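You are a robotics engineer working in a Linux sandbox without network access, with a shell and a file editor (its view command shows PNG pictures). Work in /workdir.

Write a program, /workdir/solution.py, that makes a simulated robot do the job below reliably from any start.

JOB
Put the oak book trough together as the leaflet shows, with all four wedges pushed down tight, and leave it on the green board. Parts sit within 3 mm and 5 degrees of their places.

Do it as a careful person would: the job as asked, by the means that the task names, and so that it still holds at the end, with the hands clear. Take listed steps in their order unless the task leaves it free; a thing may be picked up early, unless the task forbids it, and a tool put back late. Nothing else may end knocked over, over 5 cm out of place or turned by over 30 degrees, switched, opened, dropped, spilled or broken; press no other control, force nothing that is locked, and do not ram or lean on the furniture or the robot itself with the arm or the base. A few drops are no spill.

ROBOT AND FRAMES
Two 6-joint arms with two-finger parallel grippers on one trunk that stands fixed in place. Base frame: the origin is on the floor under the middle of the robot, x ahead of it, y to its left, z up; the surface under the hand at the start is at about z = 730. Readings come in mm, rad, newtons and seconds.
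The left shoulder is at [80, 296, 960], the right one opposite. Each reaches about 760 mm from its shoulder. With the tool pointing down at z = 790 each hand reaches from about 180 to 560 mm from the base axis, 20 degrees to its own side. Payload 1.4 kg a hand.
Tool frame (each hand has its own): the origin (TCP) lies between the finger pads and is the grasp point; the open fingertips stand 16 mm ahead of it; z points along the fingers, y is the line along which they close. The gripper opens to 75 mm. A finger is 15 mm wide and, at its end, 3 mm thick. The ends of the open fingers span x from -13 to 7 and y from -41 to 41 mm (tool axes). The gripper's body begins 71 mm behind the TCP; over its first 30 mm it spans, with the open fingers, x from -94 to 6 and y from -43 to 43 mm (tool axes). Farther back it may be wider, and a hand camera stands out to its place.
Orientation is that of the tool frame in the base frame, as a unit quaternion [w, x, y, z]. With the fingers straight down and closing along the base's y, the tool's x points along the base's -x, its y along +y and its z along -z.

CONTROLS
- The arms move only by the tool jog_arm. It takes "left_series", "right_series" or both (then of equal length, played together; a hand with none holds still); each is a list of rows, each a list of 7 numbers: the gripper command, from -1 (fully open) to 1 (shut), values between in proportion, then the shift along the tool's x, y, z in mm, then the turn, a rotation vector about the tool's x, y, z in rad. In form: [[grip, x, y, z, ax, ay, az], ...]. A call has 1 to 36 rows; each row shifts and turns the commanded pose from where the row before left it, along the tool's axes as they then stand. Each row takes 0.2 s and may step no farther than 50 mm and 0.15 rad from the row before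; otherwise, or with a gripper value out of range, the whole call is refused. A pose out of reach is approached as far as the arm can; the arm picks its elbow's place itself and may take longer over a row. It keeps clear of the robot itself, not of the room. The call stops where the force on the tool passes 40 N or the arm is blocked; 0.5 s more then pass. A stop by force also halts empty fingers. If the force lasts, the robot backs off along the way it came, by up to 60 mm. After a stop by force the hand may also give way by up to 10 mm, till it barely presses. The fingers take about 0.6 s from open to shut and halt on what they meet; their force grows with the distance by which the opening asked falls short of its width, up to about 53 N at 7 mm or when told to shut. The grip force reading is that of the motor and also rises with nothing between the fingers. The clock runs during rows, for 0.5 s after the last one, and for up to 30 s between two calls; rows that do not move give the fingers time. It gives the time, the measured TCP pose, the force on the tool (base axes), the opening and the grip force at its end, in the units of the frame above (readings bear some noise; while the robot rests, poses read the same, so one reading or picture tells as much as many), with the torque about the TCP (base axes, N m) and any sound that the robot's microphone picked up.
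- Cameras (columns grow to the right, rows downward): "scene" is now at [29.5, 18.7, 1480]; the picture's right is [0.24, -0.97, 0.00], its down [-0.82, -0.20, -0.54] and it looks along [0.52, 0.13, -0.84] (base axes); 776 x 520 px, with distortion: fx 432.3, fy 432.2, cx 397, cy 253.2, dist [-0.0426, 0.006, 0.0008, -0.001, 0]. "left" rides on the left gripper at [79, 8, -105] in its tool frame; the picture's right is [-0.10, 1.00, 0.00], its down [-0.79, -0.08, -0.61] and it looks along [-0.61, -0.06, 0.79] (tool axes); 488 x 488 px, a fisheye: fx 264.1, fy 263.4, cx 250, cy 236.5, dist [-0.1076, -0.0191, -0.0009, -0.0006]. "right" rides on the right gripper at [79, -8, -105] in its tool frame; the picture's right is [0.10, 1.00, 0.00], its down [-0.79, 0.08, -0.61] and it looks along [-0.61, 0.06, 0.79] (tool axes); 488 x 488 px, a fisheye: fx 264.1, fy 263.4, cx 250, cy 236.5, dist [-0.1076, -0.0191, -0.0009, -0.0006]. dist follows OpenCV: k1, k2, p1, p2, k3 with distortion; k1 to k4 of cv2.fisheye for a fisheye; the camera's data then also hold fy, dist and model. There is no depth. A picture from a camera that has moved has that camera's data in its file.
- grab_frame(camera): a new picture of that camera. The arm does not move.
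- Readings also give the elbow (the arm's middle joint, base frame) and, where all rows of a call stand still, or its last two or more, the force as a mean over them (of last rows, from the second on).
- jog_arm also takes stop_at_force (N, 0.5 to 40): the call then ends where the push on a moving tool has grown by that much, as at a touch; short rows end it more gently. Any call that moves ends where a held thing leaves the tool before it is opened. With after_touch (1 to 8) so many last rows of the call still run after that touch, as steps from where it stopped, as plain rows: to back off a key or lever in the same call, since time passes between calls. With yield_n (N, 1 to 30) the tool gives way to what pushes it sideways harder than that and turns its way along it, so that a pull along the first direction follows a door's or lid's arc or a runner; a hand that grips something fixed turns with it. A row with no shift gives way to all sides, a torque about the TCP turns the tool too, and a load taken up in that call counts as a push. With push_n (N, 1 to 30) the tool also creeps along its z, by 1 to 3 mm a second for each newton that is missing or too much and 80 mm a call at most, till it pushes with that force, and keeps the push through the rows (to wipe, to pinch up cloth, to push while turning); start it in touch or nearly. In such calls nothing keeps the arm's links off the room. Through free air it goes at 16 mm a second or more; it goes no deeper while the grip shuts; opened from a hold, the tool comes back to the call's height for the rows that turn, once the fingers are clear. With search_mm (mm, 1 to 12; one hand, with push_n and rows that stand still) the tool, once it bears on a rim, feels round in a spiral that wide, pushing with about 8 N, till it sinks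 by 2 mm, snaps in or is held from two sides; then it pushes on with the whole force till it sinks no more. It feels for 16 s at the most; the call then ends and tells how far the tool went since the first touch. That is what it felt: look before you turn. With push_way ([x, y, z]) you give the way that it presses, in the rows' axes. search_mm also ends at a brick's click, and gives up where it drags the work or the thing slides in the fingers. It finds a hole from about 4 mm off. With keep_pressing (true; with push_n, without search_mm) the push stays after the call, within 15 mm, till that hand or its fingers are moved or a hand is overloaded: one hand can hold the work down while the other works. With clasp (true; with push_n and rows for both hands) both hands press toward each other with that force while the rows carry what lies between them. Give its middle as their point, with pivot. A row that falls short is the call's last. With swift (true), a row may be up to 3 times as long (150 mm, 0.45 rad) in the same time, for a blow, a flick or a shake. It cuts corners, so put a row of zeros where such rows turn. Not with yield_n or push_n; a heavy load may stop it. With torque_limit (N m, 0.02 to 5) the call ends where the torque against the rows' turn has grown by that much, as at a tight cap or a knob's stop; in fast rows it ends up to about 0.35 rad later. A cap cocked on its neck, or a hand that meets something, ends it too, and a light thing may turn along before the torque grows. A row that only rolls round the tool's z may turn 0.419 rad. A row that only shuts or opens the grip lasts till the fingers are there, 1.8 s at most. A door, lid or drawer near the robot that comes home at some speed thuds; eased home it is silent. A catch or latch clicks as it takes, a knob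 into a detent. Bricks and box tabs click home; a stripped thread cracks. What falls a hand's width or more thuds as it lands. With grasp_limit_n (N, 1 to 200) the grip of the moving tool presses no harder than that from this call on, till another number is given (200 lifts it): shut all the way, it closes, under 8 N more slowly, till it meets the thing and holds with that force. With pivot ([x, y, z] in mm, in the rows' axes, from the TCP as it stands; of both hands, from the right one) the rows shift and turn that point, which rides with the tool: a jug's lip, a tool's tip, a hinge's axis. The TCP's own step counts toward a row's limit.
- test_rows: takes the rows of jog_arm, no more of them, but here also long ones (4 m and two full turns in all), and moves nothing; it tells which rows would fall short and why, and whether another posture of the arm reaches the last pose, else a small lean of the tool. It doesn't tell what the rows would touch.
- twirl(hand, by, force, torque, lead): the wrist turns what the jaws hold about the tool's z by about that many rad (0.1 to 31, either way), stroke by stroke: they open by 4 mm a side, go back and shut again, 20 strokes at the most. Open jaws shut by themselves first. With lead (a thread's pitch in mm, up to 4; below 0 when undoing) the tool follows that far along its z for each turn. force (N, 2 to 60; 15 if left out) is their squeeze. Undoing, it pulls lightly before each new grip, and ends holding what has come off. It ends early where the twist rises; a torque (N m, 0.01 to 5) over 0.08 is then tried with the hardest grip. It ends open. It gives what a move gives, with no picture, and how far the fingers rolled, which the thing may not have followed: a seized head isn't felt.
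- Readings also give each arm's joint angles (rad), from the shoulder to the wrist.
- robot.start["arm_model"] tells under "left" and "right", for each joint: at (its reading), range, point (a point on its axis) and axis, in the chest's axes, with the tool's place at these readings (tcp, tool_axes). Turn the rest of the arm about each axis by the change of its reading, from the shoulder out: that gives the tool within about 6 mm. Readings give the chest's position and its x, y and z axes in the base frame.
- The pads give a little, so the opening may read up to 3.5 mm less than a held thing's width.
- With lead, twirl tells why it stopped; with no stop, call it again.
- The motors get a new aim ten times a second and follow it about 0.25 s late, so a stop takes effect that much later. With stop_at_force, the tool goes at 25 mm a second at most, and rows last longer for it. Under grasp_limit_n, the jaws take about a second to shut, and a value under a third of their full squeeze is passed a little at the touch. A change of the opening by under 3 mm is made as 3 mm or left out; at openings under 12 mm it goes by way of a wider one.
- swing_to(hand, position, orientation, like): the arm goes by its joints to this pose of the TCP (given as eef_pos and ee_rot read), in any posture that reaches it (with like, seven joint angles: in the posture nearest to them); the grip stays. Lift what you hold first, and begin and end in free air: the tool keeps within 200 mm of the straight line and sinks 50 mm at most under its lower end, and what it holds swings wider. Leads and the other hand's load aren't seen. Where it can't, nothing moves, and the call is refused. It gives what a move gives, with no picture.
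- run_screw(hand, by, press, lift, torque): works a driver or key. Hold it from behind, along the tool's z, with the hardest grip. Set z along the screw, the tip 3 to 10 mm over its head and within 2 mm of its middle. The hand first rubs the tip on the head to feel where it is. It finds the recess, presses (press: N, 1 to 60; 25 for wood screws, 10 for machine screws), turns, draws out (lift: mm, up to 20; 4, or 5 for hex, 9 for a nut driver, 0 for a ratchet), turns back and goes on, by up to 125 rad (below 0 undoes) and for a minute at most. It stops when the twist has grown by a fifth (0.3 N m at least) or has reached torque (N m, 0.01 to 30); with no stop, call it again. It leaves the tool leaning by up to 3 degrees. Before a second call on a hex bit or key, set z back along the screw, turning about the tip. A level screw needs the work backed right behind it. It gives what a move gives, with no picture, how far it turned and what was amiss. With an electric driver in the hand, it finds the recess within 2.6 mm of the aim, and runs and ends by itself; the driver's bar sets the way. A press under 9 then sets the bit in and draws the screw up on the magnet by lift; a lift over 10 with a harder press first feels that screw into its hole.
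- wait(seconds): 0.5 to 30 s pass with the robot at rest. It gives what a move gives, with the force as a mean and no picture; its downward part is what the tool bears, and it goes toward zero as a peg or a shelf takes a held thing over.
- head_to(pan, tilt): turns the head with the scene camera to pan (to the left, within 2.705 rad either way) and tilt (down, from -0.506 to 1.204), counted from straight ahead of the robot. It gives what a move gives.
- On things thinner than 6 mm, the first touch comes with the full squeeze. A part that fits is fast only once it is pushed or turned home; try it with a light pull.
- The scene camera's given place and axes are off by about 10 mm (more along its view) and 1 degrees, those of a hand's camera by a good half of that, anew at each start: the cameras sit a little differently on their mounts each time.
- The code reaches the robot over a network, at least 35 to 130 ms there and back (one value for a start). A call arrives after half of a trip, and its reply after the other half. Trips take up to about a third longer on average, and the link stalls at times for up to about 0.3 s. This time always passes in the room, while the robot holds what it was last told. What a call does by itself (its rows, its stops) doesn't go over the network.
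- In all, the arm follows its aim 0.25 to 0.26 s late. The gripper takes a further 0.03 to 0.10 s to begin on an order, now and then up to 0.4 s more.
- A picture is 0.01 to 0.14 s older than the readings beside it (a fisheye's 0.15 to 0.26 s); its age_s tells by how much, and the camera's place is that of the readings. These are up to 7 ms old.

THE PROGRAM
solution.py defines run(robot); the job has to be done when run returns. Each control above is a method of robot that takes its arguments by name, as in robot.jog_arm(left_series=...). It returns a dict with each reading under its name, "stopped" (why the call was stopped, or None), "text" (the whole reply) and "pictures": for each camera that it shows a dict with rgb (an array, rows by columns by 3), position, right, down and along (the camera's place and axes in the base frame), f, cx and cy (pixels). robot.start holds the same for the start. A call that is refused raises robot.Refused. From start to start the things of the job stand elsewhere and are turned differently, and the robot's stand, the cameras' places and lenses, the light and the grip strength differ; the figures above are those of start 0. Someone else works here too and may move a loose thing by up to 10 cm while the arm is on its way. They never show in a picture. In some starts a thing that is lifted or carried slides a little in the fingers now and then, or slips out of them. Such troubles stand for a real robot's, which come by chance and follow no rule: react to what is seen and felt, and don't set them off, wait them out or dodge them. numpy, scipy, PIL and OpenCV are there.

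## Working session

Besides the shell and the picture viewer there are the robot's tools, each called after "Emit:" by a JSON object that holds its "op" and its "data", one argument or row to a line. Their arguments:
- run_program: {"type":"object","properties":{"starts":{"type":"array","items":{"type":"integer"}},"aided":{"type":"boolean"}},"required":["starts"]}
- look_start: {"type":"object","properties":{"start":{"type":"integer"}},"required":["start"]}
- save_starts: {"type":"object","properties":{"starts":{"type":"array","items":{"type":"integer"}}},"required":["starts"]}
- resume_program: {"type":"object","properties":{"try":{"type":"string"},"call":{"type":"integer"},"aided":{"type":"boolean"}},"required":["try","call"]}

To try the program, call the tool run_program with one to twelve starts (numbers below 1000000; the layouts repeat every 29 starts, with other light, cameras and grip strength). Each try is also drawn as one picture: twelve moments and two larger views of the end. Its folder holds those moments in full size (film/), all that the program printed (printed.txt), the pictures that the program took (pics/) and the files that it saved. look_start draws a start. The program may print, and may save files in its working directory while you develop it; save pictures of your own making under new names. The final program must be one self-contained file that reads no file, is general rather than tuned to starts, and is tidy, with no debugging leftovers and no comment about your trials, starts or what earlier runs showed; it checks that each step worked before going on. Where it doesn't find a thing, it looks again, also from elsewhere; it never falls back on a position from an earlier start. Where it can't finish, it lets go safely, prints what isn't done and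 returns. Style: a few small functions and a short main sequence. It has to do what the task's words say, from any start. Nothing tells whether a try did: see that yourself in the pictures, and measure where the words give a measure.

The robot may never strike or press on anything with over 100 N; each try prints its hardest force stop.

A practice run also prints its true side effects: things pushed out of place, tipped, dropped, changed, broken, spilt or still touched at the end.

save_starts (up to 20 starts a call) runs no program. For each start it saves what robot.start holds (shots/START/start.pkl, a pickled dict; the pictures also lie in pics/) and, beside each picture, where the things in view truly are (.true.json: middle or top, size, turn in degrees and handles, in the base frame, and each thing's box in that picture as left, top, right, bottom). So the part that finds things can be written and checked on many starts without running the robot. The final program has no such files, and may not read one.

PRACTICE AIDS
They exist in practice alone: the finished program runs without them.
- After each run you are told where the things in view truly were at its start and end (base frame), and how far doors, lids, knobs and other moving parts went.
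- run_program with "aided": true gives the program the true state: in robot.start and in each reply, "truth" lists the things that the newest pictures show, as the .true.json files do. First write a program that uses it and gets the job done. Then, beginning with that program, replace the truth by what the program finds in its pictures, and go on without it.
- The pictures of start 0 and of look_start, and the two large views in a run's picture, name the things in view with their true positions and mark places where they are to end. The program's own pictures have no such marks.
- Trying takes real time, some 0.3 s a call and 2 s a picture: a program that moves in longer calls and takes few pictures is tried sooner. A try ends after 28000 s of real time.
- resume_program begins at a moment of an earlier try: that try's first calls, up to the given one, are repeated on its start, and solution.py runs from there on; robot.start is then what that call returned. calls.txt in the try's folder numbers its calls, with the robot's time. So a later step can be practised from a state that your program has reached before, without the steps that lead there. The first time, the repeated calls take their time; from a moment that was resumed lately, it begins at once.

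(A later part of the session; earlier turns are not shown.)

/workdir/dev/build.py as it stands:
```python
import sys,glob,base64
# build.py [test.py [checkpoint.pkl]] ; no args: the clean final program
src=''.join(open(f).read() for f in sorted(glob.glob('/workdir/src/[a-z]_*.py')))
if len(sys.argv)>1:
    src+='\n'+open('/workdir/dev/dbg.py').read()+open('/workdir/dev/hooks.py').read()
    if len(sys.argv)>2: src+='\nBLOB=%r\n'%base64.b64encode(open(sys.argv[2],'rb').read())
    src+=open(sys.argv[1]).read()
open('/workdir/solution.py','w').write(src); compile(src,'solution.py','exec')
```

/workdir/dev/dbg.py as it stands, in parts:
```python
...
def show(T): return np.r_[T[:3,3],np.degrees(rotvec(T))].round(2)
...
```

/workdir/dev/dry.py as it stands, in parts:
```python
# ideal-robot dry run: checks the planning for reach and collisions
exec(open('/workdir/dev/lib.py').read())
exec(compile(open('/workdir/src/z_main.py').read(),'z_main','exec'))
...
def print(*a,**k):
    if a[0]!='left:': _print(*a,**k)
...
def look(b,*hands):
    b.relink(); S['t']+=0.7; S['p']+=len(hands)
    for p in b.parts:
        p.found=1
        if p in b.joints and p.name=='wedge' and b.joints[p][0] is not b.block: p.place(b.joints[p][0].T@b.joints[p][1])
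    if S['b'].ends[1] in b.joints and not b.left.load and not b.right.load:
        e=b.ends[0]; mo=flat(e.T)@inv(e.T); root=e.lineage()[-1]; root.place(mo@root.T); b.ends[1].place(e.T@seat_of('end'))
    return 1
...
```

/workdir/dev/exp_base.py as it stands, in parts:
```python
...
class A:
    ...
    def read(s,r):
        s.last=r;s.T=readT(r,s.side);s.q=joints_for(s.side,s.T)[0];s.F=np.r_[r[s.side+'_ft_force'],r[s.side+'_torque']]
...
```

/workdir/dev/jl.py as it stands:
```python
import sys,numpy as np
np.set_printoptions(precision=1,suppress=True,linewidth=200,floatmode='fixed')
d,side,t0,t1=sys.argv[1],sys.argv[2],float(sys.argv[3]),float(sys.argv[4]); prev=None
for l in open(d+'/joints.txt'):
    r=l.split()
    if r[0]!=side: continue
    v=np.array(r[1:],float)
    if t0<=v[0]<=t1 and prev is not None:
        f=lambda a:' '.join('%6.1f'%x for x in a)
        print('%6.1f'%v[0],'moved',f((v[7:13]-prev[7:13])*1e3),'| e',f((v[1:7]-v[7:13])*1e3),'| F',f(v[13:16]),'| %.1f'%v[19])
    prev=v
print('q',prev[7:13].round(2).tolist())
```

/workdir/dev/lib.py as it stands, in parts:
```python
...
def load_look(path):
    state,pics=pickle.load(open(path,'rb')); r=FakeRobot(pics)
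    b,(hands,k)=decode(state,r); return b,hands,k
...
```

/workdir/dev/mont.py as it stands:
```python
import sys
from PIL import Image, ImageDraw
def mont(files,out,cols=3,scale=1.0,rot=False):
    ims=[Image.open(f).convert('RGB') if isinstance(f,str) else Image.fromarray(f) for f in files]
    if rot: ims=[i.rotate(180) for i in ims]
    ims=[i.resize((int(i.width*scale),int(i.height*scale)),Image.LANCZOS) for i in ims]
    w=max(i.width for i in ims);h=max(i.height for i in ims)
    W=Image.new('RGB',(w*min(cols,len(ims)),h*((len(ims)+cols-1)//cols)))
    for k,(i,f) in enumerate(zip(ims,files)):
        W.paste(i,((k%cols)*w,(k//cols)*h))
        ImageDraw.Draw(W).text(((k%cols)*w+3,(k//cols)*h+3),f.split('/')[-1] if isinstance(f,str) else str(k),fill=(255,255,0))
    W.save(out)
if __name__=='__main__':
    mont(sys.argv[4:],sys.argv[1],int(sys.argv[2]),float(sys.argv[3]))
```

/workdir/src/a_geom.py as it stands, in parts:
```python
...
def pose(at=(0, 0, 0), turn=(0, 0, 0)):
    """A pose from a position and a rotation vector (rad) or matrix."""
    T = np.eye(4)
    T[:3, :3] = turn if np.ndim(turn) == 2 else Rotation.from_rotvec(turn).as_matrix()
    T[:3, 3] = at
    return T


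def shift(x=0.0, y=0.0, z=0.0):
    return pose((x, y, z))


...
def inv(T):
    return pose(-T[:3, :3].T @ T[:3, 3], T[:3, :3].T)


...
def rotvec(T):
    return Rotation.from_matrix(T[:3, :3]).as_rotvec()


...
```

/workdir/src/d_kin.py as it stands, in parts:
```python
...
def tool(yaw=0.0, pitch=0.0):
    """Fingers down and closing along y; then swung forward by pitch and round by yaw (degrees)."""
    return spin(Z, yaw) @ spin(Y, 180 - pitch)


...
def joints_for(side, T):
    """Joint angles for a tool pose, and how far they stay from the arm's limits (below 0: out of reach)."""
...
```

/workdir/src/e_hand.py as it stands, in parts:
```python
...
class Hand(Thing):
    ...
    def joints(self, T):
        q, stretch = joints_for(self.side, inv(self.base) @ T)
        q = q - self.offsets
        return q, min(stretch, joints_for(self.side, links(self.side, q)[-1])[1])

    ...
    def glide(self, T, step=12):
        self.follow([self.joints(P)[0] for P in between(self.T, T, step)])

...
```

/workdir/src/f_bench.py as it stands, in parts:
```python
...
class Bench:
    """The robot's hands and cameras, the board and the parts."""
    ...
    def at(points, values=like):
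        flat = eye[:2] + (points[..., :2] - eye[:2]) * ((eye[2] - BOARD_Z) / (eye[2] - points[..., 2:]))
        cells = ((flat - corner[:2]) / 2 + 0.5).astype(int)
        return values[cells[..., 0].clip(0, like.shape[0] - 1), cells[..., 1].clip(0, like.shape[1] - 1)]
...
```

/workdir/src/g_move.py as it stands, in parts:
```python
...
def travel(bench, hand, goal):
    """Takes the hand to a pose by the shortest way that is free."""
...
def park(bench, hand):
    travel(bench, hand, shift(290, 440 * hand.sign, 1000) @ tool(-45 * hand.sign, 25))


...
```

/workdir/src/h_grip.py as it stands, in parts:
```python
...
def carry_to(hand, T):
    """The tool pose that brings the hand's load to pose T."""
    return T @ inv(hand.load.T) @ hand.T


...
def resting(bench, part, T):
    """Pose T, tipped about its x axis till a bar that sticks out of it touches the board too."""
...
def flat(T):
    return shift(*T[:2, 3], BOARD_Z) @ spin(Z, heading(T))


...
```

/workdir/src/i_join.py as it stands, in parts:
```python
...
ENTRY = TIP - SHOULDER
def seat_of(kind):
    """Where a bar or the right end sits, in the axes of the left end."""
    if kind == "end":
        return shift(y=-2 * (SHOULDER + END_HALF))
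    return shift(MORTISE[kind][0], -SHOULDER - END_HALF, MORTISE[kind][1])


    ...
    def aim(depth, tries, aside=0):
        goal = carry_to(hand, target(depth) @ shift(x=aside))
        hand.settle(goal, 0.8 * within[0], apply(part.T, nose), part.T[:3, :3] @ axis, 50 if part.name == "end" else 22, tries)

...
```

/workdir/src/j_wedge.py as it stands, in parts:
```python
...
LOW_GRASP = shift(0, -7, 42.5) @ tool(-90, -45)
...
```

```bash
cd /workdir; for k in 0 2 25 3; do echo "== $k"; awk '{print}' runs/027_start$k/calls.txt | head -2 | cut -c1-200; done; python3 - <<'E'
import numpy as np
np.set_printoptions(precision=2,suppress=True,linewidth=200)
for k in (0,1,2,3,4,6,8,14,18,25):
    prev={};bad={}
    for l in open('/workdir/runs/027_start%d/joints.txt'%k):
        r=l.split(); v=np.array(r[1:],float); s=r[0]
        e=np.abs(v[1:7]-v[7:13]).max()
        if e>0.15 and not bad.get(s):
            print(k,s,'t',prev[s][0],v[0],'\n   from',prev[s][7:13],'\n   to  ',v[7:13],'\n   aim ',v[1:7],'F',v[13:16])
        bad[s]=e>0.15; prev[s]=v
E
```

```text
== 0
1 1.6 s jog_arm
2 7.5 s jog_arm
== 2
1 1.4 s jog_arm
2 8.8 s jog_arm
== 25
1 1.4 s jog_arm
2 9.9 s jog_arm
== 3
1 1.4 s jog_arm
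2 8.6 s jog_arm
0 right t 236.0 237.7 
   from [0.53 0.2  2.43 0.01 1.8  0.47] 
   to   [0.6  0.11 2.54 0.02 1.82 0.53] 
   aim  [-0.17  0.58  2.09  0.66  0.81  1.31] F [ 3.7  1.2 -1.7]
0 right t 399.2 409.5 
   from [0.24 0.66 1.71 0.82 1.11 1.45] 
   to   [-0.49 -0.13  1.84  1.17  1.17 -1.13] 
   aim  [-0.68 -0.07  1.8   1.32  1.13 -1.4 ] F [ 4.1 -1.8  2.3]
0 right t 463.1 471.8 
   from [0.5  0.79 1.35 0.96 1.17 1.75] 
   to   [-0.32 -0.05  1.83  1.1   1.2  -0.66] 
   aim  [-0.68 -0.07  1.81  1.31  1.13 -1.4 ] F [ 4.1 -0.9  1.9]
0 right t 474.3 491.2 
   from [-0.53 -0.19  1.86  1.17  1.16 -1.3 ] 
   to   [0.41 0.68 1.42 0.96 1.17 1.44] 
   aim  [0.44 0.73 1.49 0.95 1.03 1.77] F [-7.7 -3.  -1. ]
0 right t 493.0 501.7 
   from [0.5  0.79 1.36 0.95 1.17 1.75] 
   to   [-0.32 -0.04  1.82  1.11  1.19 -0.67] 
   aim  [-0.68 -0.07  1.8   1.32  1.13 -1.4 ] F [ 5.2 -0.5  2. ]
2 right t 139.4 141.1 
   from [ 0.25 -0.01  2.65  0.01  1.85  0.61] 
   to   [ 0.28 -0.12  2.73  0.03  1.85  0.64] 
   aim  [-0.67  0.39  2.39  0.56  0.81  1.24] F [ 4.1 -0.2 -1.2]
3 right t 370.1 378.4 
   from [-0.1   0.47  1.98  0.78  0.75  1.48] 
   to   [ 0.5   0.19  2.26  0.32  0.93 -0.91] 
   aim  [ 0.73  0.39  2.12  0.11  1.03 -0.66] F [-3.6 -2.4  0.1]
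3 right t 413.1 425.4 
   from [ 1.1   0.37  2.35 -0.22  1.25 -0.33] 
   to   [ 1.08  0.34  2.41 -0.22  1.23 -0.35] 
   aim  [ 0.29  0.31  2.19  0.16  0.82 -0.88] F [ 1.6  4.3 -5.3]
4 left t 271.7 274.7 
   from [-0.02  0.43  1.9   0.51  1.2   0.22] 
   to   [-0.01  0.44  1.95  0.32  1.16  0.25] 
   aim  [-0.01  0.44  1.91  0.5   1.21  0.22] F [-6.1  8.2 24. ]
4 right t 283.3 291.3 
   from [-0.05  0.27  2.23  0.58  0.77  1.49] 
   to   [ 0.34  0.12  2.33  0.33  0.89 -1.14] 
   aim  [ 0.45  0.21  2.33  0.14  0.92 -1.01] F [ 0.6 -1.2  1.8]
4 right t 410.1 418.7 
   from [ 0.44  0.96  0.89  0.94  0.8  -1.2 ] 
   to   [-0.52  0.4   2.18  0.59  0.81  0.5 ] 
   aim  [-0.83  0.42  2.33  0.5   0.79  1.25] F [-0.1  0.6  2.5]
4 left t 568.0 571.0 
   from [0.23 0.51 1.55 0.73 1.58 0.41] 
   to   [0.23 0.58 1.7  0.49 1.57 0.41] 
   aim  [0.23 0.51 1.55 0.73 1.58 0.41] F [-0.2 -0.7  2. ]
4 right t 580.0 588.2 
   from [-0.04  0.28  2.24  0.58  0.78  1.51] 
   to   [ 0.26  0.63  1.39  0.85  0.7  -1.29] 
   aim  [ 0.32  0.91  1.02  0.87  0.71 -1.22] F [-8.9 -1.4 -0.5]
4 right t 814.0 816.5 
   from [ 0.6   0.72  2.53 -1.61  2.06  0.15] 
   to   [ 0.6   0.71  2.53 -1.59  2.07  0.15] 
   aim  [ 0.59  0.79  2.55 -1.74  2.03  0.15] F [ 0.9 -3.   4.4]
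4 right t 824.7 829.2 
   from [ 0.63  0.54  2.4  -1.06  2.17  0.26] 
   to   [ 0.57  0.55  2.45 -1.17  2.    0.23] 
   aim  [ 0.56  0.61  2.5  -1.33  1.95  0.22] F [-2.8 -2.1  5.6]
4 right t 834.7 835.9 
   from [ 0.61  0.51  2.31 -0.85  2.1   0.27] 
   to   [ 0.62  0.5   2.26 -0.73  2.13  0.29] 
   aim  [ 0.62  0.51  2.34 -0.88  2.08  0.31] F [-2.9 -7.3  3. ]
4 right t 889.9 904.2 
   from [-0.43  0.14  1.49  1.45  1.28 -1.27] 
   to   [ 0.66  0.34  2.24 -0.28  2.05  0.46] 
   aim  [ 0.65  0.31  2.35 -0.47  2.04  0.43] F [ 0.4 -1.   1.9]
4 right t 915.0 921.5 
   from [0.65 0.57 1.69 0.37 2.05 0.58] 
   to   [ 0.59  0.45  2.03 -0.14  1.92  0.42] 
   aim  [ 0.58  0.42  2.16 -0.3   1.87  0.41] F [ 0.9 -2.1  6.2]
4 right t 926.5 927.5 
   from [0.62 0.66 1.54 0.46 1.99 0.55] 
   to   [0.62 0.72 1.42 0.59 2.   0.57] 
   aim  [0.63 0.65 1.58 0.45 1.96 0.56] F [-5.7 -8.9  4.5]
4 right t 939.3 940.4 
   from [0.6  0.68 1.5  0.5  1.92 0.51] 
   to   [0.6  0.74 1.37 0.63 1.93 0.53] 
   aim  [0.61 0.67 1.53 0.48 1.87 0.52] F [-6.3 -9.3  3.1]
4 right t 951.7 952.6 
   from [0.52 0.8  1.27 0.71 1.69 0.42] 
   to   [0.52 0.87 1.12 0.84 1.69 0.42] 
   aim  [0.52 0.8  1.3  0.7  1.64 0.42] F [-8.  -9.6  5.5]
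4 right t 957.4 958.4 
   from [0.51 1.2  0.41 1.24 1.71 0.42] 
   to   [0.51 1.12 0.48 1.16 1.71 0.42] 
   aim  [-0.69 -0.09  1.79  1.28  1.11 -1.48] F [-21.5 -12.   -1. ]
8 left t 358.2 361.2 
   from [0.12 0.68 1.49 0.63 1.49 0.4 ] 
   to   [0.12 0.78 1.55 0.43 1.49 0.4 ] 
   aim  [0.11 0.7  1.49 0.6  1.5  0.4 ] F [-2.1  1.   6.6]
8 right t 369.3 377.5 
   from [0.02 0.74 1.55 0.81 0.77 1.64] 
   to   [ 0.37  0.56  1.73  0.6   0.9  -1.1 ] 
   aim  [ 0.56  0.71  1.59  0.45  0.97 -0.88] F [-6.2 -2.5  1.1]
8 right t 551.3 559.9 
   from [ 0.48  0.93  1.03  0.6   1.05 -0.58] 
   to   [-0.22  0.75  1.56  0.96  0.82  0.98] 
   aim  [-0.31  0.84  1.58  0.95  0.79  1.31] F [-0.9  1.   1.4]
8 left t 695.0 698.0 
   from [0.14 0.65 1.38 0.54 1.72 0.5 ] 
   to   [0.14 0.68 1.5  0.25 1.73 0.5 ] 
   aim  [0.14 0.64 1.38 0.53 1.73 0.5 ] F [ 0.4 -0.6  4.1]
8 right t 1819.2 1827.9 
   from [ 0.91  0.95  2.08 -1.34  2.75  0.11] 
   to   [-0.41  0.03  1.88  0.92  1.35 -1.18] 
   aim  [-0.62 -0.    1.74  1.34  1.11 -1.42] F [ 0.1  1.7 -4.6]
14 right t 361.1 369.3 
   from [-0.    0.5   1.96  0.72  0.77  1.47] 
   to   [ 0.55  0.31  2.11  0.37  0.97 -1.  ] 
   aim  [ 0.76  0.51  1.94  0.2   1.07 -0.77] F [-3.9 -2.2  1.2]
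14 left t 396.9 407.8 
   from [0.08 0.27 2.19 0.17 1.91 0.32] 
   to   [ 0.01  0.21  2.28  0.04  1.62 -0.02] 
   aim  [-0.04  0.19  2.31  0.04  1.53 -0.21] F [ 6.5 -3.2  1.6]
18 right t 217.3 234.9 
   from [0.03 0.67 1.79 0.68 0.82 1.61] 
   to   [-0.57  0.06  1.76  1.27  1.12 -0.97] 
   aim  [-0.67  0.01  1.72  1.36  1.16 -1.38] F [ 0.7 -0.6 -2.2]
18 right t 236.9 254.3 
   from [-0.67  0.    1.72  1.36  1.16 -1.38] 
   to   [-0.    0.44  1.97  0.72  0.85  1.45] 
   aim  [0.03 0.69 1.75 0.69 0.82 1.62] F [-0.3 -1.   2.4]
18 right t 360.4 368.8 
   from [-0.04  0.64  1.69  0.88  0.84  1.51] 
   to   [ 0.47  0.35  2.04  0.42  0.97 -0.96] 
   aim  [ 0.67  0.53  1.89  0.25  1.05 -0.73] F [-6.  -3.9  0.8]
18 right t 446.3 455.1 
   from [ 0.58  0.98  0.94  0.74  0.93 -0.78] 
   to   [-0.21  0.64  1.82  0.8   0.87  1.06] 
   aim  [-0.28  0.69  1.91  0.71  0.85  1.35] F [ 5.4 -1.7 -1.6]
18 left t 604.1 607.1 
   from [-0.02  0.49  1.48  0.85  1.42  0.1 ] 
   to   [-0.03  0.54  1.64  0.62  1.41  0.1 ] 
   aim  [-0.02  0.51  1.5   0.86  1.43  0.1 ] F [ 1.3 -0.2  2.9]
18 right t 895.6 904.9 
   from [ 0.81  0.8   2.39 -1.5   2.13  0.17] 
   to   [-0.46  0.07  1.76  1.    1.23 -1.13] 
   aim  [-0.66 -0.02  1.76  1.37  1.14 -1.37] F [ 0.5  1.1 -4.6]
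18 right t 936.6 955.1 
   from [-0.61  0.11  1.68  1.37  1.12 -1.38] 
   to   [ 1.    0.39  2.47 -1.01  2.48  0.25] 
   aim  [ 1.09  0.72  2.3  -1.18  2.62  0.3 ] F [-1.4 -3.6  0.2]
18 right t 1142.7 1151.3 
   from [ 1.1   0.82  2.23 -1.26  2.65  0.3 ] 
   to   [-0.39  0.26  1.58  1.1   1.37 -1.28] 
   aim  [-0.64  0.07  1.74  1.19  1.21 -1.45] F [-5.5  3.  -4.9]
18 right t 1441.8 1450.4 
   from [ 1.03  0.83  2.03 -0.94  2.71  0.47] 
   to   [-0.42  0.19  1.58  1.24  1.3  -1.21] 
   aim  [-0.68 -0.    1.73  1.35  1.12 -1.39] F [-2.2  1.6 -4.9]
25 right t 141.6 145.6 
   from [0.04 0.16 2.49 0.06 1.85 0.59] 
   to   [ 0.06 -0.11  2.74  0.09  1.85  0.6 ] 
   aim  [-0.76  0.45  2.3   0.56  0.77  1.37] F [ 3.3 -1.5 -1.5]
25 right t 250.9 251.9 
   from [-0.52  0.82  1.78  0.92  0.92  1.23] 
   to   [-0.51  0.86  1.71  1.    0.94  1.2 ] 
   aim  [-0.61  0.8   1.86  1.01  0.89  1.18] F [-4.   2.6  1.4]
25 right t 324.1 325.5 
   from [-0.62 -0.1   1.88  1.29  1.15 -1.5 ] 
   to   [-0.5   0.04  1.74  1.24  1.16 -1.4 ] 
   aim  [-0.66 -0.01  1.76  1.34  1.1  -1.43] F [ 0.8 -0.5  0.2]
```

```bash
cd /workdir; for k in 0 2 25; do grep -B4 -A3 "take right hand wedge" runs/027_start$k/log.txt | head -8 | cut -c1-120; done; grep -n -B6 -A12 "bring_together rail" runs/027_start3/log.txt | cut -c1-150 | head -30; python3 dev/jl.py runs/027_start3 right 365 430
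```

```text
  look 46 t=226 (0.5s) 0.95 r[ 0.8 -0.5  0.   0.1  0.1 -0. ] s0.84/56 r1.00/36 e0.94/48 b1.00/115 w0.94/66 w1.00/21 w0.8
  look 47 t=229 (0.3s) 0.96 r[ 0.   1.3  0.9 -0.1 -0.3  0.2] s0.87/52 r1.00/31 e0.94/50 b1.00/115 w0.94/66 w0.95/21 w0.8
release right hand
  look 48 t=234 (0.3s) 0.96 r[ 3.5 -0.9  0.3 -0.   0.4 -0.3] s0.97/68 r0.98/60 e1.00/15 e0.97/88 b0.98/113 w0.90/52 w0.9
take right hand wedge
  look 49 t=238 (0.5s) 0.94 r[ 2.3 -0.5 -0.4 -0.   0.   0.1] s0.92/74 r0.99/79 e0.97/31 e0.98/45 b0.97/65 w0.83/42 w0.96
  look 50 t=254 (0.2s) 0.96 r[ 2.   2.5  2.9  0.4 -0.1 -0.9] e0.97/153 b0.97/105 w0.96/46 w0.87/23 w1.00/23 w1.00/19
  look 51 t=265 (0.7s) 0.94 r[ 2.5 -0.5  0.2 -0.1 -0.4 -0.1] s0.78/51 r0.93/42 e0.97/140 b0.98/95 w0.84/43 w0.69/13 w1.0
  look 21 t=128 (0.6s) 0.95 r[4.6 0.8 0.  0.1 0.1 0.1] s0.95/21 r1.00/25 e0.84/55 b1.00/116 w0.94/71
  look 22 t=132 (0.3s) 0.96 r[ 1.5 -0.4  0.4 -0.1 -0.2 -0. ] s0.88/17 r0.95/22 e0.91/54 b1.00/117 w0.97/72 w0.73/11
release right hand
  look 23 t=137 (0.4s) 0.95 r[-0.7  0.1 -1.   0.1  0.  -0. ] s0.98/41 r1.00/54 e0.92/39 b0.97/126 w0.94/54 w1.00/19 w1.0
take right hand wedge
  look 24 t=141 (0.3s) 0.94 r[ 2.1  0.1 -0.6 -0.1  0.1 -0.1] s0.98/45 r0.96/74 e0.92/74 b0.97/79 w0.94/48 w1.00/27 w0.91
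  look 25 t=158 (0.3s) 0.96 r[-3.3  0.6 -2.2  0.4  0.3 -0.1] e0.94/160 b0.98/111 w0.96/48 w0.93/30 w1.00/26 w1.00/21
  look 26 t=169 (0.3s) 0.95 r[-3.1  1.9  1.2 -0.3 -0.2  0.1] e0.89/161 b0.99/100 w0.90/39 w0.96/24 w1.00/23 w1.00/20
  look 22 t=131 (0.3s) 0.95 r[ 4.8  1.9  0.8 -0.1  0.3  0.2] r0.97/70 e0.90/41 b0.99/110 w0.90/67 w0.91/11
  look 23 t=135 (0.3s) 0.96 r[ 1.1  0.5  0.5 -0.  -0.   0.1] r0.97/67 e0.97/40 b0.99/111 w0.91/67 w0.88/16
release right hand
  look 24 t=140 (0.5s) 0.94 r[-0.3 -1.4 -0.9  0.1 -0.1 -0.3] s1.00/25 r0.91/94 e0.84/51 b0.97/117 w0.98/50 w0.74/19 w0.7
take right hand wedge
  choose travel  0.74 (2.6s)
  look 25 t=146 (0.3s) 0.94 r[ 4.2  0.6 -0.6 -0.1  0.1 -0.2] s0.98/43 r0.91/100 e0.96/76 b0.99/76 w1.00/12 w1.00/12
  look 26 t=162 (0.3s) 0.98 r[-5.9  3.   0.8  0.1  0.7  0.2] r0.98/63 e0.98/149 b0.98/98 w1.00/41 w0.96/26 w0.92/24 w1.0
127-  choose best_grasp [-18.   0.  98.   0. 145.   0.] 0.08 (0.0s)
128-  choose best_grasp [-18.   0.  98.   0. 145.   0.] 0.08 (0.0s)
129-take left hand end
130-  look 60 t=400 (0.4s) 0.93 l[ 0.2 -3.2  3.6  0.2 -0.3 -0.3] s0.99/203 r0.98/121 e0.88/155 w0.36/36
131-  look 61 t=404 (0.5s) 0.89 l[ 0.7 -0.6 -0.8 -0.1  0.1  0.2] s0.88/216 r0.95/62 e0.92/180 w0.34/44
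132-  look 62 t=407 (1.0s) 0.85 l[ 0.2 -0.3 -0.8  0.2  0.   0.3] s0.79/214 r1.00/24 e0.98/195 w0.27/48
133:bring_together rail
134-  choose bring_together [385.53 109.61 740.     0.     0.    -9.91] 0.71 (1.6s)
135-  choose make_way  1.00 (0.1s)
136-lift left hand 8
137-  look 63 t=414 (0.7s) 0.85 l[-0.3 -0.4 -1.4  0.2  0.1 -0.2] s0.82/214 e0.98/170 w0.32/50
138-  look 64 t=418 (1.0s) 0.87 l[ 6.2 -2.   0.5  0.   0.4 -0.1] s0.88/212 e0.97/175 e0.93/137 b0.52/29 w0.34/53 w1.00/19
139-  look 65 t=422 (0.8s) 0.87 l[ 1.6  0.5  1.  -0.  -0.2  0.4] s0.84/214 e0.98/175 e0.93/140 b0.56/27 w0.35/54 w1.00/19 w0.82/11
140-  look 66 t=425 (1.0s) 0.91 l[-0.2 -0.4 -0.3  0.  -0.1  0.2] r[ 2.3 -1.4  0.4 -1.2  1.8  0.3] s0.89/310 r1.00/140 e0.97/309 e0.91/137 b0.56/25 w0.
141-feed right hand
142-  look 67 t=428 (1.0s) 0.91 l[ 0.   0.5  0.1  0.   0.  -0. ] r[-0.   0.2  0.1  0.   0.   0.1] s0.90/310 r0.99/141 e0.97/310 e0.94/139 b0.59/27 w0.
143-    misfit [-235.57   82.1   -88.18   -8.66    1.47    9.74]
144-TROUBLE the hole for the rail is not where it was
145-recover
 370.1 moved    0.7   -7.7    7.4   -3.8    4.2    4.2 | e   -1.3    5.7   -8.0    8.6    3.1   -4.5 | F    0.4   -0.8    0.1 | 40.0
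 378.4 moved  602.5 -283.8  284.0 -457.1  175.7 -2388.8 | e  225.6  204.1 -145.5 -212.8   95.5  254.8 | F   -3.6   -2.4    0.1 | 40.0
 380.2 moved  224.5  205.0 -144.3 -198.5   94.3  245.7 | e    1.1   -0.9   -1.2  -14.3    1.3    9.1 | F    0.0    1.3    0.5 | 40.0
 382.6 moved   36.5  142.3  -90.2  -70.4   19.3   42.4 | e    2.4    2.2   -0.2  -14.5   -2.6    4.2 | F    0.5   -1.1    0.0 | 40.0
 383.6 moved    7.4    1.8    1.4  -21.7   -4.3    2.0 | e   -0.2    6.1   -1.4   -2.2    5.7    1.5 | F    0.1    0.4    0.2 | 40.0
 385.3 moved   24.6   76.4  -21.8  -46.0   17.7   28.9 | e   -0.1    8.2  -21.1   -0.8   -1.9    5.3 | F   -1.8   -2.4    0.3 | 40.0
 386.3 moved    7.7   -0.8    2.7  -25.7   13.8    1.1 | e   -0.6    3.7   -2.7  -11.4   -3.5    2.3 | F    0.2   -0.1   -1.1 | 40.0
 387.3 moved    0.1    0.2   -0.9  -16.8    1.0    9.3 | e    0.9    2.7    0.9   -1.0    2.0    3.0 | F   -0.5   -1.4    0.4 | 40.0
 388.3 moved    0.5    1.3    0.9   -1.2   -3.7    1.4 | e    0.5    5.9   -0.9   -2.2    3.9    1.9 | F   -1.6   -1.0    0.2 | 40.0
 389.3 moved    1.0   -0.5    1.9   -3.2   12.5    5.1 | e   -0.0    4.1   -1.9   -0.2   -5.0    3.2 | F    0.8    1.2   -0.5 | 40.0
 390.3 moved    1.3   -0.3   -1.1    1.4   -2.5    5.1 | e   -0.3    3.9    1.1   -4.8   -1.6    0.4 | F    1.1    0.5   -0.7 | 40.0
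 391.3 moved   -0.3    0.6   -0.8    0.9   -1.0   -3.2 | e    1.3    3.0    0.8   -2.2    1.5   -0.1 | F    0.1    0.2   -0.4 | 40.0
 393.1 moved    0.6   -0.2    0.4   -0.5    0.3    0.5 | e    0.7    3.2    0.3   -1.7    1.2   -0.6 | F    1.3    0.4    0.2 | 17.6
 394.9 moved   -1.8  -62.3   -4.9   70.1   -1.4   -2.2 | e    1.4  -11.0  -16.9   -4.9   -6.8    3.0 | F    0.3    0.5   -3.0 | 17.6
 413.1 moved  295.0 -183.9  342.2 -224.9  169.3  248.6 | e    0.0  -14.9  -11.1  -28.5    0.3    7.1 | F    0.4   -0.1   -2.2 | 17.6
 425.4 moved  -23.3  -31.4   59.2   -3.9  -10.8  -21.3 | e -786.0  -22.9 -219.1  384.7 -415.9 -529.0 | F    1.6    4.3   -5.3 | 17.6
 427.5 moved    0.4   -1.0    0.7   -1.6    1.0    0.5 | e -754.1  -20.7 -208.5  335.8 -390.0 -515.5 | F    2.0    3.8   -3.9 | 17.6
 430.0 moved   -0.3   -0.9    0.6    0.3   -0.2   -0.3 | e -1728.0 -410.1 -611.7 1560.5 -117.4 -1037.1 | F    1.9    4.1   -4.5 | 17.6
q [1.08, 0.34, 2.41, -0.22, 1.24, -0.35]
```

```bash
cd /workdir; cat > /tmp/rows.py <<'E'
exec(open('/workdir/dev/lib.py').read())
out=[]
class Stop(Exception): pass
def log(*a): pass
for k,n in ((0,48),(2,23),(25,24),(3,65)):
    b,hands,kw=load_look('/workdir/runs/027_start%d/k%03d.pkl'%(k,n))
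    b.look(*hands); R=b.right; q0=R.q.copy(); aim=R.aim.copy(); rec=[]
    def jog_arm(right_series): rec.append(right_series); raise Stop
    b.robot.jog_arm=jog_arm
    try:
        if k!=3:
            R.opening=21.6
            w=[w for w in b.wedges if b.joints[w][0] is b.block][0]
            travel(b,R,w.T@LOW_GRASP@shift(z=-65))
        else:
            travel(b,R,carry_to(R,resting(b,b.ends[0],flat(b.ends[0].T))@seat_of('rail')@shift(0,-16-ENTRY)))
    except Stop: pass
    print(k,len(rec[0]),show(aim),show(b.left.T))
    T=aim
    for r in rec[0]:
        T=T@pose(r[1:4],r[4:]); print('    ',joints_for('right',T)[0],T[:3,3].round())
    out.append((aim.tolist(),np.round(rec[0],5).tolist(),b.left.aim.tolist()))
open('/tmp/cases.txt','w').write(repr(out))
E
python3 /tmp/rows.py
```

```text
0 27 [ 349.8  -150.11  807.52   -0.26  148.86    3.47] [409.09 351.12 837.13  -2.25 144.55   3.06]
     [0.57 0.13 2.5  0.01 1.82 0.51] [ 331. -150.  808.]
     [0.61 0.09 2.55 0.01 1.84 0.54] [ 315. -151.  807.]
     [0.64 0.04 2.61 0.01 1.85 0.57] [ 298. -152.  807.]
     [0.59 0.1  2.55 0.05 1.78 0.6 ] [ 302. -150.  800.]
     [0.56 0.13 2.53 0.07 1.74 0.64] [ 302. -151.  797.]
     [0.52 0.15 2.51 0.1  1.69 0.67] [ 303. -152.  794.]
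     [0.48 0.17 2.49 0.13 1.64 0.71] [ 303. -153.  792.]
     [0.45 0.2  2.46 0.16 1.6  0.74] [ 304. -154.  791.]
     [0.41 0.22 2.44 0.19 1.55 0.77] [ 305. -156.  790.]
     [0.38 0.24 2.42 0.22 1.5  0.81] [ 306. -157.  789.]
     [0.34 0.27 2.39 0.25 1.46 0.84] [ 308. -158.  789.]
     [0.3  0.29 2.37 0.28 1.41 0.88] [ 310. -159.  790.]
     [0.27 0.31 2.35 0.31 1.36 0.91] [ 312. -160.  791.]
     [0.23 0.34 2.33 0.34 1.31 0.94] [ 314. -162.  792.]
     [0.19 0.36 2.3  0.37 1.27 0.98] [ 317. -164.  794.]
     [0.16 0.38 2.28 0.4  1.22 1.01] [ 321. -166.  796.]
     [0.12 0.41 2.26 0.43 1.17 1.05] [ 325. -168.  799.]
     [0.08 0.43 2.23 0.46 1.13 1.08] [ 329. -170.  802.]
     [0.05 0.46 2.21 0.49 1.08 1.11] [ 334. -174.  805.]
     [0.01 0.48 2.19 0.52 1.03 1.15] [ 339. -177.  809.]
     [-0.03  0.5   2.16  0.55  0.98  1.18] [ 345. -181.  813.]
     [-0.06  0.53  2.14  0.58  0.94  1.22] [ 351. -186.  817.]
     [-0.1   0.55  2.12  0.61  0.89  1.25] [ 358. -192.  821.]
     [-0.14  0.57  2.1   0.64  0.84  1.28] [ 364. -198.  825.]
     [-0.17  0.6   2.07  0.67  0.8   1.32] [ 372. -205.  830.]
     [-0.17  0.6   2.07  0.67  0.8   1.32] [ 372. -205.  830.]
     [-0.17  0.58  2.09  0.66  0.81  1.31] [ 369. -204.  831.]
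2 27 [ 325.92 -253.84  809.98   32.1   144.43   -2.92] [406.02 235.5  838.08 -15.36 143.78   8.26]
     [ 0.28 -0.1   2.72  0.03  1.86  0.64] [ 308. -253.  812.]
     [ 0.3  -0.17  2.77  0.05  1.87  0.67] [ 292. -252.  811.]
     [ 0.33 -0.23  2.83  0.06  1.88  0.69] [ 275. -253.  810.]
     [ 0.27 -0.17  2.78  0.09  1.81  0.72] [ 280. -251.  806.]
     [ 0.23 -0.14  2.76  0.11  1.77  0.74] [ 279. -252.  803.]
     [ 0.18 -0.11  2.74  0.13  1.72  0.77] [ 279. -254.  801.]
     [ 0.14 -0.09  2.72  0.16  1.67  0.79] [ 278. -255.  799.]
     [ 0.09 -0.06  2.7   0.18  1.62  0.82] [ 278. -256.  798.]
     [ 0.05 -0.03  2.68  0.2   1.57  0.84] [ 278. -257.  797.]
     [ 0.   -0.01  2.67  0.22  1.52  0.87] [ 278. -259.  797.]
     [-0.04  0.02  2.65  0.25  1.48  0.89] [ 279. -260.  797.]
     [-0.09  0.05  2.63  0.27  1.43  0.92] [ 280. -261.  797.]
     [-0.13  0.08  2.61  0.29  1.38  0.95] [ 281. -263.  798.]
     [-0.18  0.1   2.59  0.32  1.33  0.97] [ 283. -265.  800.]
     [-0.23  0.13  2.57  0.34  1.28  1.  ] [ 285. -267.  801.]
     [-0.27  0.16  2.55  0.36  1.24  1.02] [ 288. -270.  804.]
     [-0.32  0.19  2.53  0.38  1.19  1.05] [ 291. -273.  806.]
     [-0.36  0.21  2.51  0.41  1.14  1.07] [ 294. -276.  809.]
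     [-0.41  0.24  2.49  0.43  1.09  1.1 ] [ 298. -281.  812.]
     [-0.45  0.27  2.47  0.45  1.04  1.12] [ 301. -286.  816.]
     [-0.5   0.3   2.45  0.48  0.99  1.15] [ 305. -292.  820.]
     [-0.54  0.32  2.44  0.5   0.95  1.17] [ 310. -298.  824.]
     [-0.59  0.35  2.42  0.52  0.9   1.2 ] [ 314. -306.  828.]
     [-0.63  0.38  2.4   0.54  0.85  1.23] [ 318. -314.  832.]
     [-0.68  0.41  2.38  0.57  0.8   1.25] [ 322. -324.  836.]
     [-0.68  0.41  2.38  0.57  0.8   1.25] [ 322. -324.  836.]
     [-0.67  0.39  2.39  0.56  0.81  1.24] [ 319. -322.  837.]
25 31 [ 355.31 -310.41  798.18   45.79  145.22  -10.19] [498.33 162.38 839.75  -0.02 146.01   3.39]
     [0.05 0.07 2.57 0.08 1.86 0.6 ] [ 335. -310.  803.]
     [ 0.05 -0.    2.63  0.09  1.86  0.6 ] [ 318. -310.  805.]
     [ 0.06 -0.07  2.7   0.1   1.86  0.61] [ 300. -310.  806.]
     [ 0.06 -0.14  2.76  0.11  1.86  0.61] [ 283. -310.  805.]
     [ 0.07 -0.22  2.82  0.12  1.86  0.61] [ 266. -311.  803.]
     [ 0.07 -0.29  2.88  0.13  1.87  0.62] [ 249. -311.  800.]
     [ 0.07 -0.36  2.95  0.14  1.87  0.62] [ 232. -312.  796.]
     [ 0.02 -0.29  2.89  0.16  1.8   0.66] [ 240. -307.  796.]
     [-0.01 -0.25  2.86  0.18  1.75  0.69] [ 243. -304.  796.]
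     [-0.05 -0.22  2.83  0.2   1.7   0.73] [ 245. -302.  796.]
     [-0.09 -0.18  2.8   0.22  1.65  0.76] [ 248. -300.  796.]
     [-0.13 -0.14  2.77  0.24  1.6   0.79] [ 252. -298.  796.]
     [-0.16 -0.11  2.74  0.26  1.55  0.83] [ 256. -296.  797.]
     [-0.2  -0.07  2.72  0.28  1.5   0.86] [ 260. -295.  798.]
     [-0.24 -0.03  2.69  0.29  1.45  0.9 ] [ 265. -295.  800.]
     [-0.28  0.    2.66  0.31  1.4   0.93] [ 270. -295.  802.]
     [-0.31  0.04  2.63  0.33  1.36  0.96] [ 275. -295.  803.]
     [-0.35  0.07  2.6   0.35  1.31  1.  ] [ 280. -296.  806.]
     [-0.39  0.11  2.57  0.37  1.26  1.03] [ 286. -298.  808.]
     [-0.43  0.15  2.54  0.39  1.21  1.07] [ 292. -301.  811.]
     [-0.46  0.18  2.51  0.41  1.16  1.1 ] [ 299. -305.  813.]
     [-0.5   0.22  2.48  0.43  1.11  1.13] [ 305. -309.  816.]
     [-0.54  0.25  2.45  0.45  1.06  1.17] [ 311. -314.  819.]
     [-0.58  0.29  2.43  0.47  1.01  1.2 ] [ 318. -321.  822.]
     [-0.61  0.33  2.4   0.49  0.96  1.24] [ 324. -328.  826.]
     [-0.65  0.36  2.37  0.51  0.91  1.27] [ 330. -336.  829.]
     [-0.69  0.4   2.34  0.53  0.86  1.31] [ 336. -345.  832.]
     [-0.73  0.44  2.31  0.55  0.81  1.34] [ 341. -355.  835.]
     [-0.77  0.47  2.28  0.57  0.76  1.37] [ 346. -367.  838.]
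     [-0.77  0.47  2.28  0.57  0.76  1.37] [ 346. -367.  838.]
     [-0.76  0.45  2.3   0.56  0.77  1.37] [ 344. -364.  838.]
3 22 [ 201.36   67.52  805.4  -100.77  103.88   41.9 ] [369.82  97.91 839.66  14.38 143.82   3.62]
     [ 1.07  0.31  2.41 -0.26  1.21 -0.35] [199.  47. 803.]
     [ 1.05  0.28  2.46 -0.27  1.2  -0.37] [199.  32. 802.]
     [ 1.02  0.24  2.52 -0.28  1.18 -0.4 ] [199.  17. 802.]
     [ 0.94  0.2   2.54 -0.22  1.15 -0.45] [211.  -3. 805.]
     [ 0.87  0.16  2.55 -0.18  1.11 -0.5 ] [224. -21. 810.]
     [ 0.79  0.12  2.57 -0.14  1.07 -0.55] [234. -38. 815.]
     [ 0.71  0.08  2.59 -0.09  1.03 -0.61] [243. -56. 820.]
     [ 0.64  0.04  2.61 -0.05  0.99 -0.66] [250. -73. 824.]
     [ 0.56 -0.    2.62 -0.01  0.95 -0.71] [256. -90. 829.]
     [ 0.48 -0.04  2.64  0.04  0.91 -0.77] [ 260. -107.  834.]
     [ 0.41 -0.08  2.66  0.08  0.87 -0.82] [ 263. -123.  838.]
     [ 0.33 -0.12  2.68  0.13  0.83 -0.87] [ 264. -138.  843.]
     [ 0.25 -0.17  2.69  0.17  0.79 -0.92] [ 265. -152.  847.]
     [ 0.27 -0.06  2.6   0.16  0.81 -0.9 ] [ 289. -145.  848.]
     [ 0.27  0.    2.52  0.16  0.82 -0.9 ] [ 307. -139.  849.]
     [ 0.28  0.07  2.45  0.16  0.82 -0.89] [ 324. -132.  850.]
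     [ 0.28  0.14  2.38  0.16  0.82 -0.89] [ 341. -126.  849.]
     [ 0.29  0.2   2.31  0.17  0.82 -0.88] [ 358. -120.  847.]
     [ 0.29  0.27  2.24  0.17  0.82 -0.88] [ 375. -113.  844.]
     [ 0.3   0.33  2.17  0.17  0.83 -0.87] [ 392. -106.  840.]
     [ 0.3   0.33  2.17  0.17  0.83 -0.87] [ 392. -106.  840.]
     [ 0.29  0.31  2.19  0.16  0.82 -0.88] [ 390. -108.  843.]
```

```bash
cd /workdir; cat > /tmp/t1.py <<E
CASES=$(cat /tmp/cases.txt)
def run(robot):
    b=Bench(robot)
    for h in b.hands:
        h.glide(shift(z=1000 - h.at[2]) @ h.T, 25); park(b,h)
    R=b.right
    def rows_to(Ts,start):
        rows=[]
        for T in Ts:
            s=inv(start)@T; start=T; rows.append([-1,*s[:3,3].tolist(),*rotvec(s).tolist()])
        return rows
    for aim,rows,_ in CASES:
        aim=np.array(aim)
        r=robot.test_rows(right_series=rows_to([shift(z=100)@aim,aim],R.aim)+[[-1]+x[1:] for x in rows])
        print({k:v for k,v in r.items() if k!='pictures'})
    f=open('probe.txt','w')
    for yaw,pitch in ((0,30),(0,0),(90,40),(45,45),(0,60)):
        for z in (790,860,960):
            for y in (-450,-300,-150,0,100):
                Ts=[shift(x,y,z)@tool(yaw,pitch) for x in range(420,90,-10)]
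                r=robot.test_rows(right_series=rows_to([shift(z=60)@Ts[0]]+Ts,R.aim))
                print(repr((yaw,pitch,z,y,r['text'])),file=f,flush=True)
E
python3 dev/build.py /tmp/t1.py
```

```text
(no output)
```

Emit:
{"op": "run_program", "data": {
  "starts": [23],
  "aided": true
}}

```text
start 23: the program ran to its end; ended at 16 s after 83 calls; force stops 0; side effects: none; picture: runs/028_start23/film.png
truly, at the start (base frame, mm): green board top [526.0, 162.0, 740.0], turned -90.0 degrees; trough shelf middle [561.0, 162.0, 749.0], turned -90.0 degrees; trough rail middle [421.0, 162.0, 762.0], turned -90.0 degrees; trough end middle [555.0, 407.0, 808.0], turned -90.0 degrees; dark wedge middle [468.0, -173.0, 777.0], turned -90.0 degrees; dark wedge middle [508.0, -173.0, 777.0], turned -90.0 degrees; trough end middle [558.0, -83.0, 808.0], turned -90.0 degrees; dark wedge middle [548.0, -173.0, 777.0], turned -90.0 degrees; dark wedge middle [588.0, -172.0, 777.0], turned -90.0 degrees; turned knob middle [675.0, -512.0, 923.0], turned -90.0 degrees; book trough parts board middle [526.0, 162.0, 735.0], turned -90.0 degrees; split spindle middle [664.0, -435.0, 812.0], turned -90.0 degrees; spindle middle [675.0, -560.0, 826.0], turned -90.0 degrees; top rail middle [675.0, -630.0, 896.0], turned -90.0 degrees; spindle middle [675.0, -607.0, 826.0], turned -90.0 degrees; spindle middle [675.0, -654.0, 826.0], turned -90.0 degrees
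truly, at the end (base frame, mm): green board top [526.0, 162.0, 740.0], turned -90.0 degrees; trough shelf middle [561.0, 162.0, 749.0], turned -90.0 degrees; trough rail middle [421.0, 162.0, 762.0], turned -90.0 degrees; trough end middle [555.0, 407.0, 808.0], turned -90.0 degrees; dark wedge middle [468.0, -173.0, 777.0], turned -90.0 degrees; dark wedge middle [508.0, -173.0, 777.0], turned -90.0 degrees; trough end middle [558.0, -83.0, 808.0], turned -90.0 degrees; dark wedge middle [548.0, -173.0, 777.0], turned -90.0 degrees; dark wedge middle [588.0, -172.0, 777.0], turned -90.0 degrees; turned knob middle [675.0, -512.0, 923.0], turned -90.0 degrees; split spindle middle [664.0, -435.0, 812.0], turned -90.0 degrees; wedge block middle [528.0, -173.0, 755.0], turned -90.0 degrees; spindle middle [675.0, -560.0, 826.0], turned -90.0 degrees; book trough parts board middle [526.0, 162.0, 735.0], turned -90.0 degrees; top rail middle [675.0, -630.0, 896.0], turned -90.0 degrees
0, 906.0]}]}
{'stopped': None, 'text': "right hand would fall short: row 2, 3, 4, 5, 6, 7, 8 (row 2: the arm would meet the robot's body; short by 71.0 mm and 0.0 rad; another posture of the arm reaches the last pose)", 'right hand would fall short': "row 2, 3, 4, 5, 6, 7, 8 (row 2: the arm would meet the robot's body; short by 71.0 mm and 0.0 rad; another posture of the arm reaches the last pose)", 'truth': [{'name': 'green board', 'top': [526.0, 162.0, 740.0], 'size': [760.0, 330.0], 'yaw': -90.0}, {'name': 'trough shelf', 'centre': [561.0, 162.0, 749.0], 'size': [328.0, 58.0, 18.0], 'yaw': -90.0, 'tilt': 0, 'foot_top_z': [740.0, 758.0]}, {'name': 'trough rail', 'centre': [421.0, 162.0, 762.0], 'size': [328.0, 18.0, 44.0], 'yaw': -90.0, 'tilt': 0, 'foot_top_z': [740.0, 784.0]}, {'name':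 'trough end', 'centre': [555.0, 407.0, 808.0], 'size': [18.0, 140.0, 135.0], 'yaw': -90.0, 'tilt': 0, 'foot_top_z': [740.0, 875.0]}, {'name': 'dark wedge', 'centre': [468.0, -173.0, 777.0], 'size': [17.0, 8.0, 64.0], 'yaw': -90.0, 'tilt': 0, 'foot_top_z': [745.0, 809.0]}, {'name': 'dark wedge', 'centre': [508.0, -173.0, 777.0], 'size': [17.0, 8.0, 64.0], 'yaw': -90.0, 'tilt': 0, 'foot_top_z': [745.0, 809.0]}, {'name': 'trough end', 'centre': [558.0, -83.0, 808.0], 'size': [18.0, 140.0, 135.0], 'yaw': -90.0, 'tilt': 0, 'foot_top_z': [740.0, 875.0]}, {'name': 'dark wedge', 'centre': [548.0, -173.0, 777.0], 'size': [17.0, 8.0, 64.0], 'yaw': -90.0, 'tilt': 0, 'foot_top_z': [745.0, 809.0]}, {'name': 'dark wedge', 'centre': [588.0, -172.0, 777.0], 'size': [17.0, 8.0, 64.0], 'yaw': -90.0, 'tilt': 0, 'foot_top_z': [745.0, 809.0]}, {'name': 'turned knob', 'centre': [675.0, -512.0, 923.0], 'size': [29.0, 29.0, 34.0], 'yaw': -90.0, 'tilt': 0, 'foot_top_z': [906.0, 940.0]}, {'name': 'split spindle', 'centre': [664.0, -435.0, 812.0], 'size': [13.0, 13.0, 148.0], 'yaw': -90.0, 'tilt': 0, 'foot_top_z': [738.0, 886.0]}, {'name': 'wedge block', 'centre': [528.0, -173.0, 755.0], 'size': [44.0, 170.0, 30.0], 'yaw': -90.0, 'tilt': 0, 'foot_top_z': [740.0, 770.0]}, {'name': 'spindle', 'centre': [675.0, -560.0, 826.0], 'size': [13.0, 13.0, 148.0], 'yaw': -90.0, 'tilt': 0, 'foot_top_z': [752.0, 900.0]}, {'name': 'book trough parts board', 'centre': [526.0, 162.0, 735.0], 'size': [760.0, 330.0, 10.0], 'yaw': -90.0, 'tilt': 0, 'foot_top_z': [730.0, 740.0]}, {'name': 'top rail', 'centre': [675.0, -630.0, 896.0], 'size': [270.0, 26.0, 20.0], 'yaw': -90.0, 'tilt': 0, 'foot_top_z': [886.0, 906.0]}]}
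```

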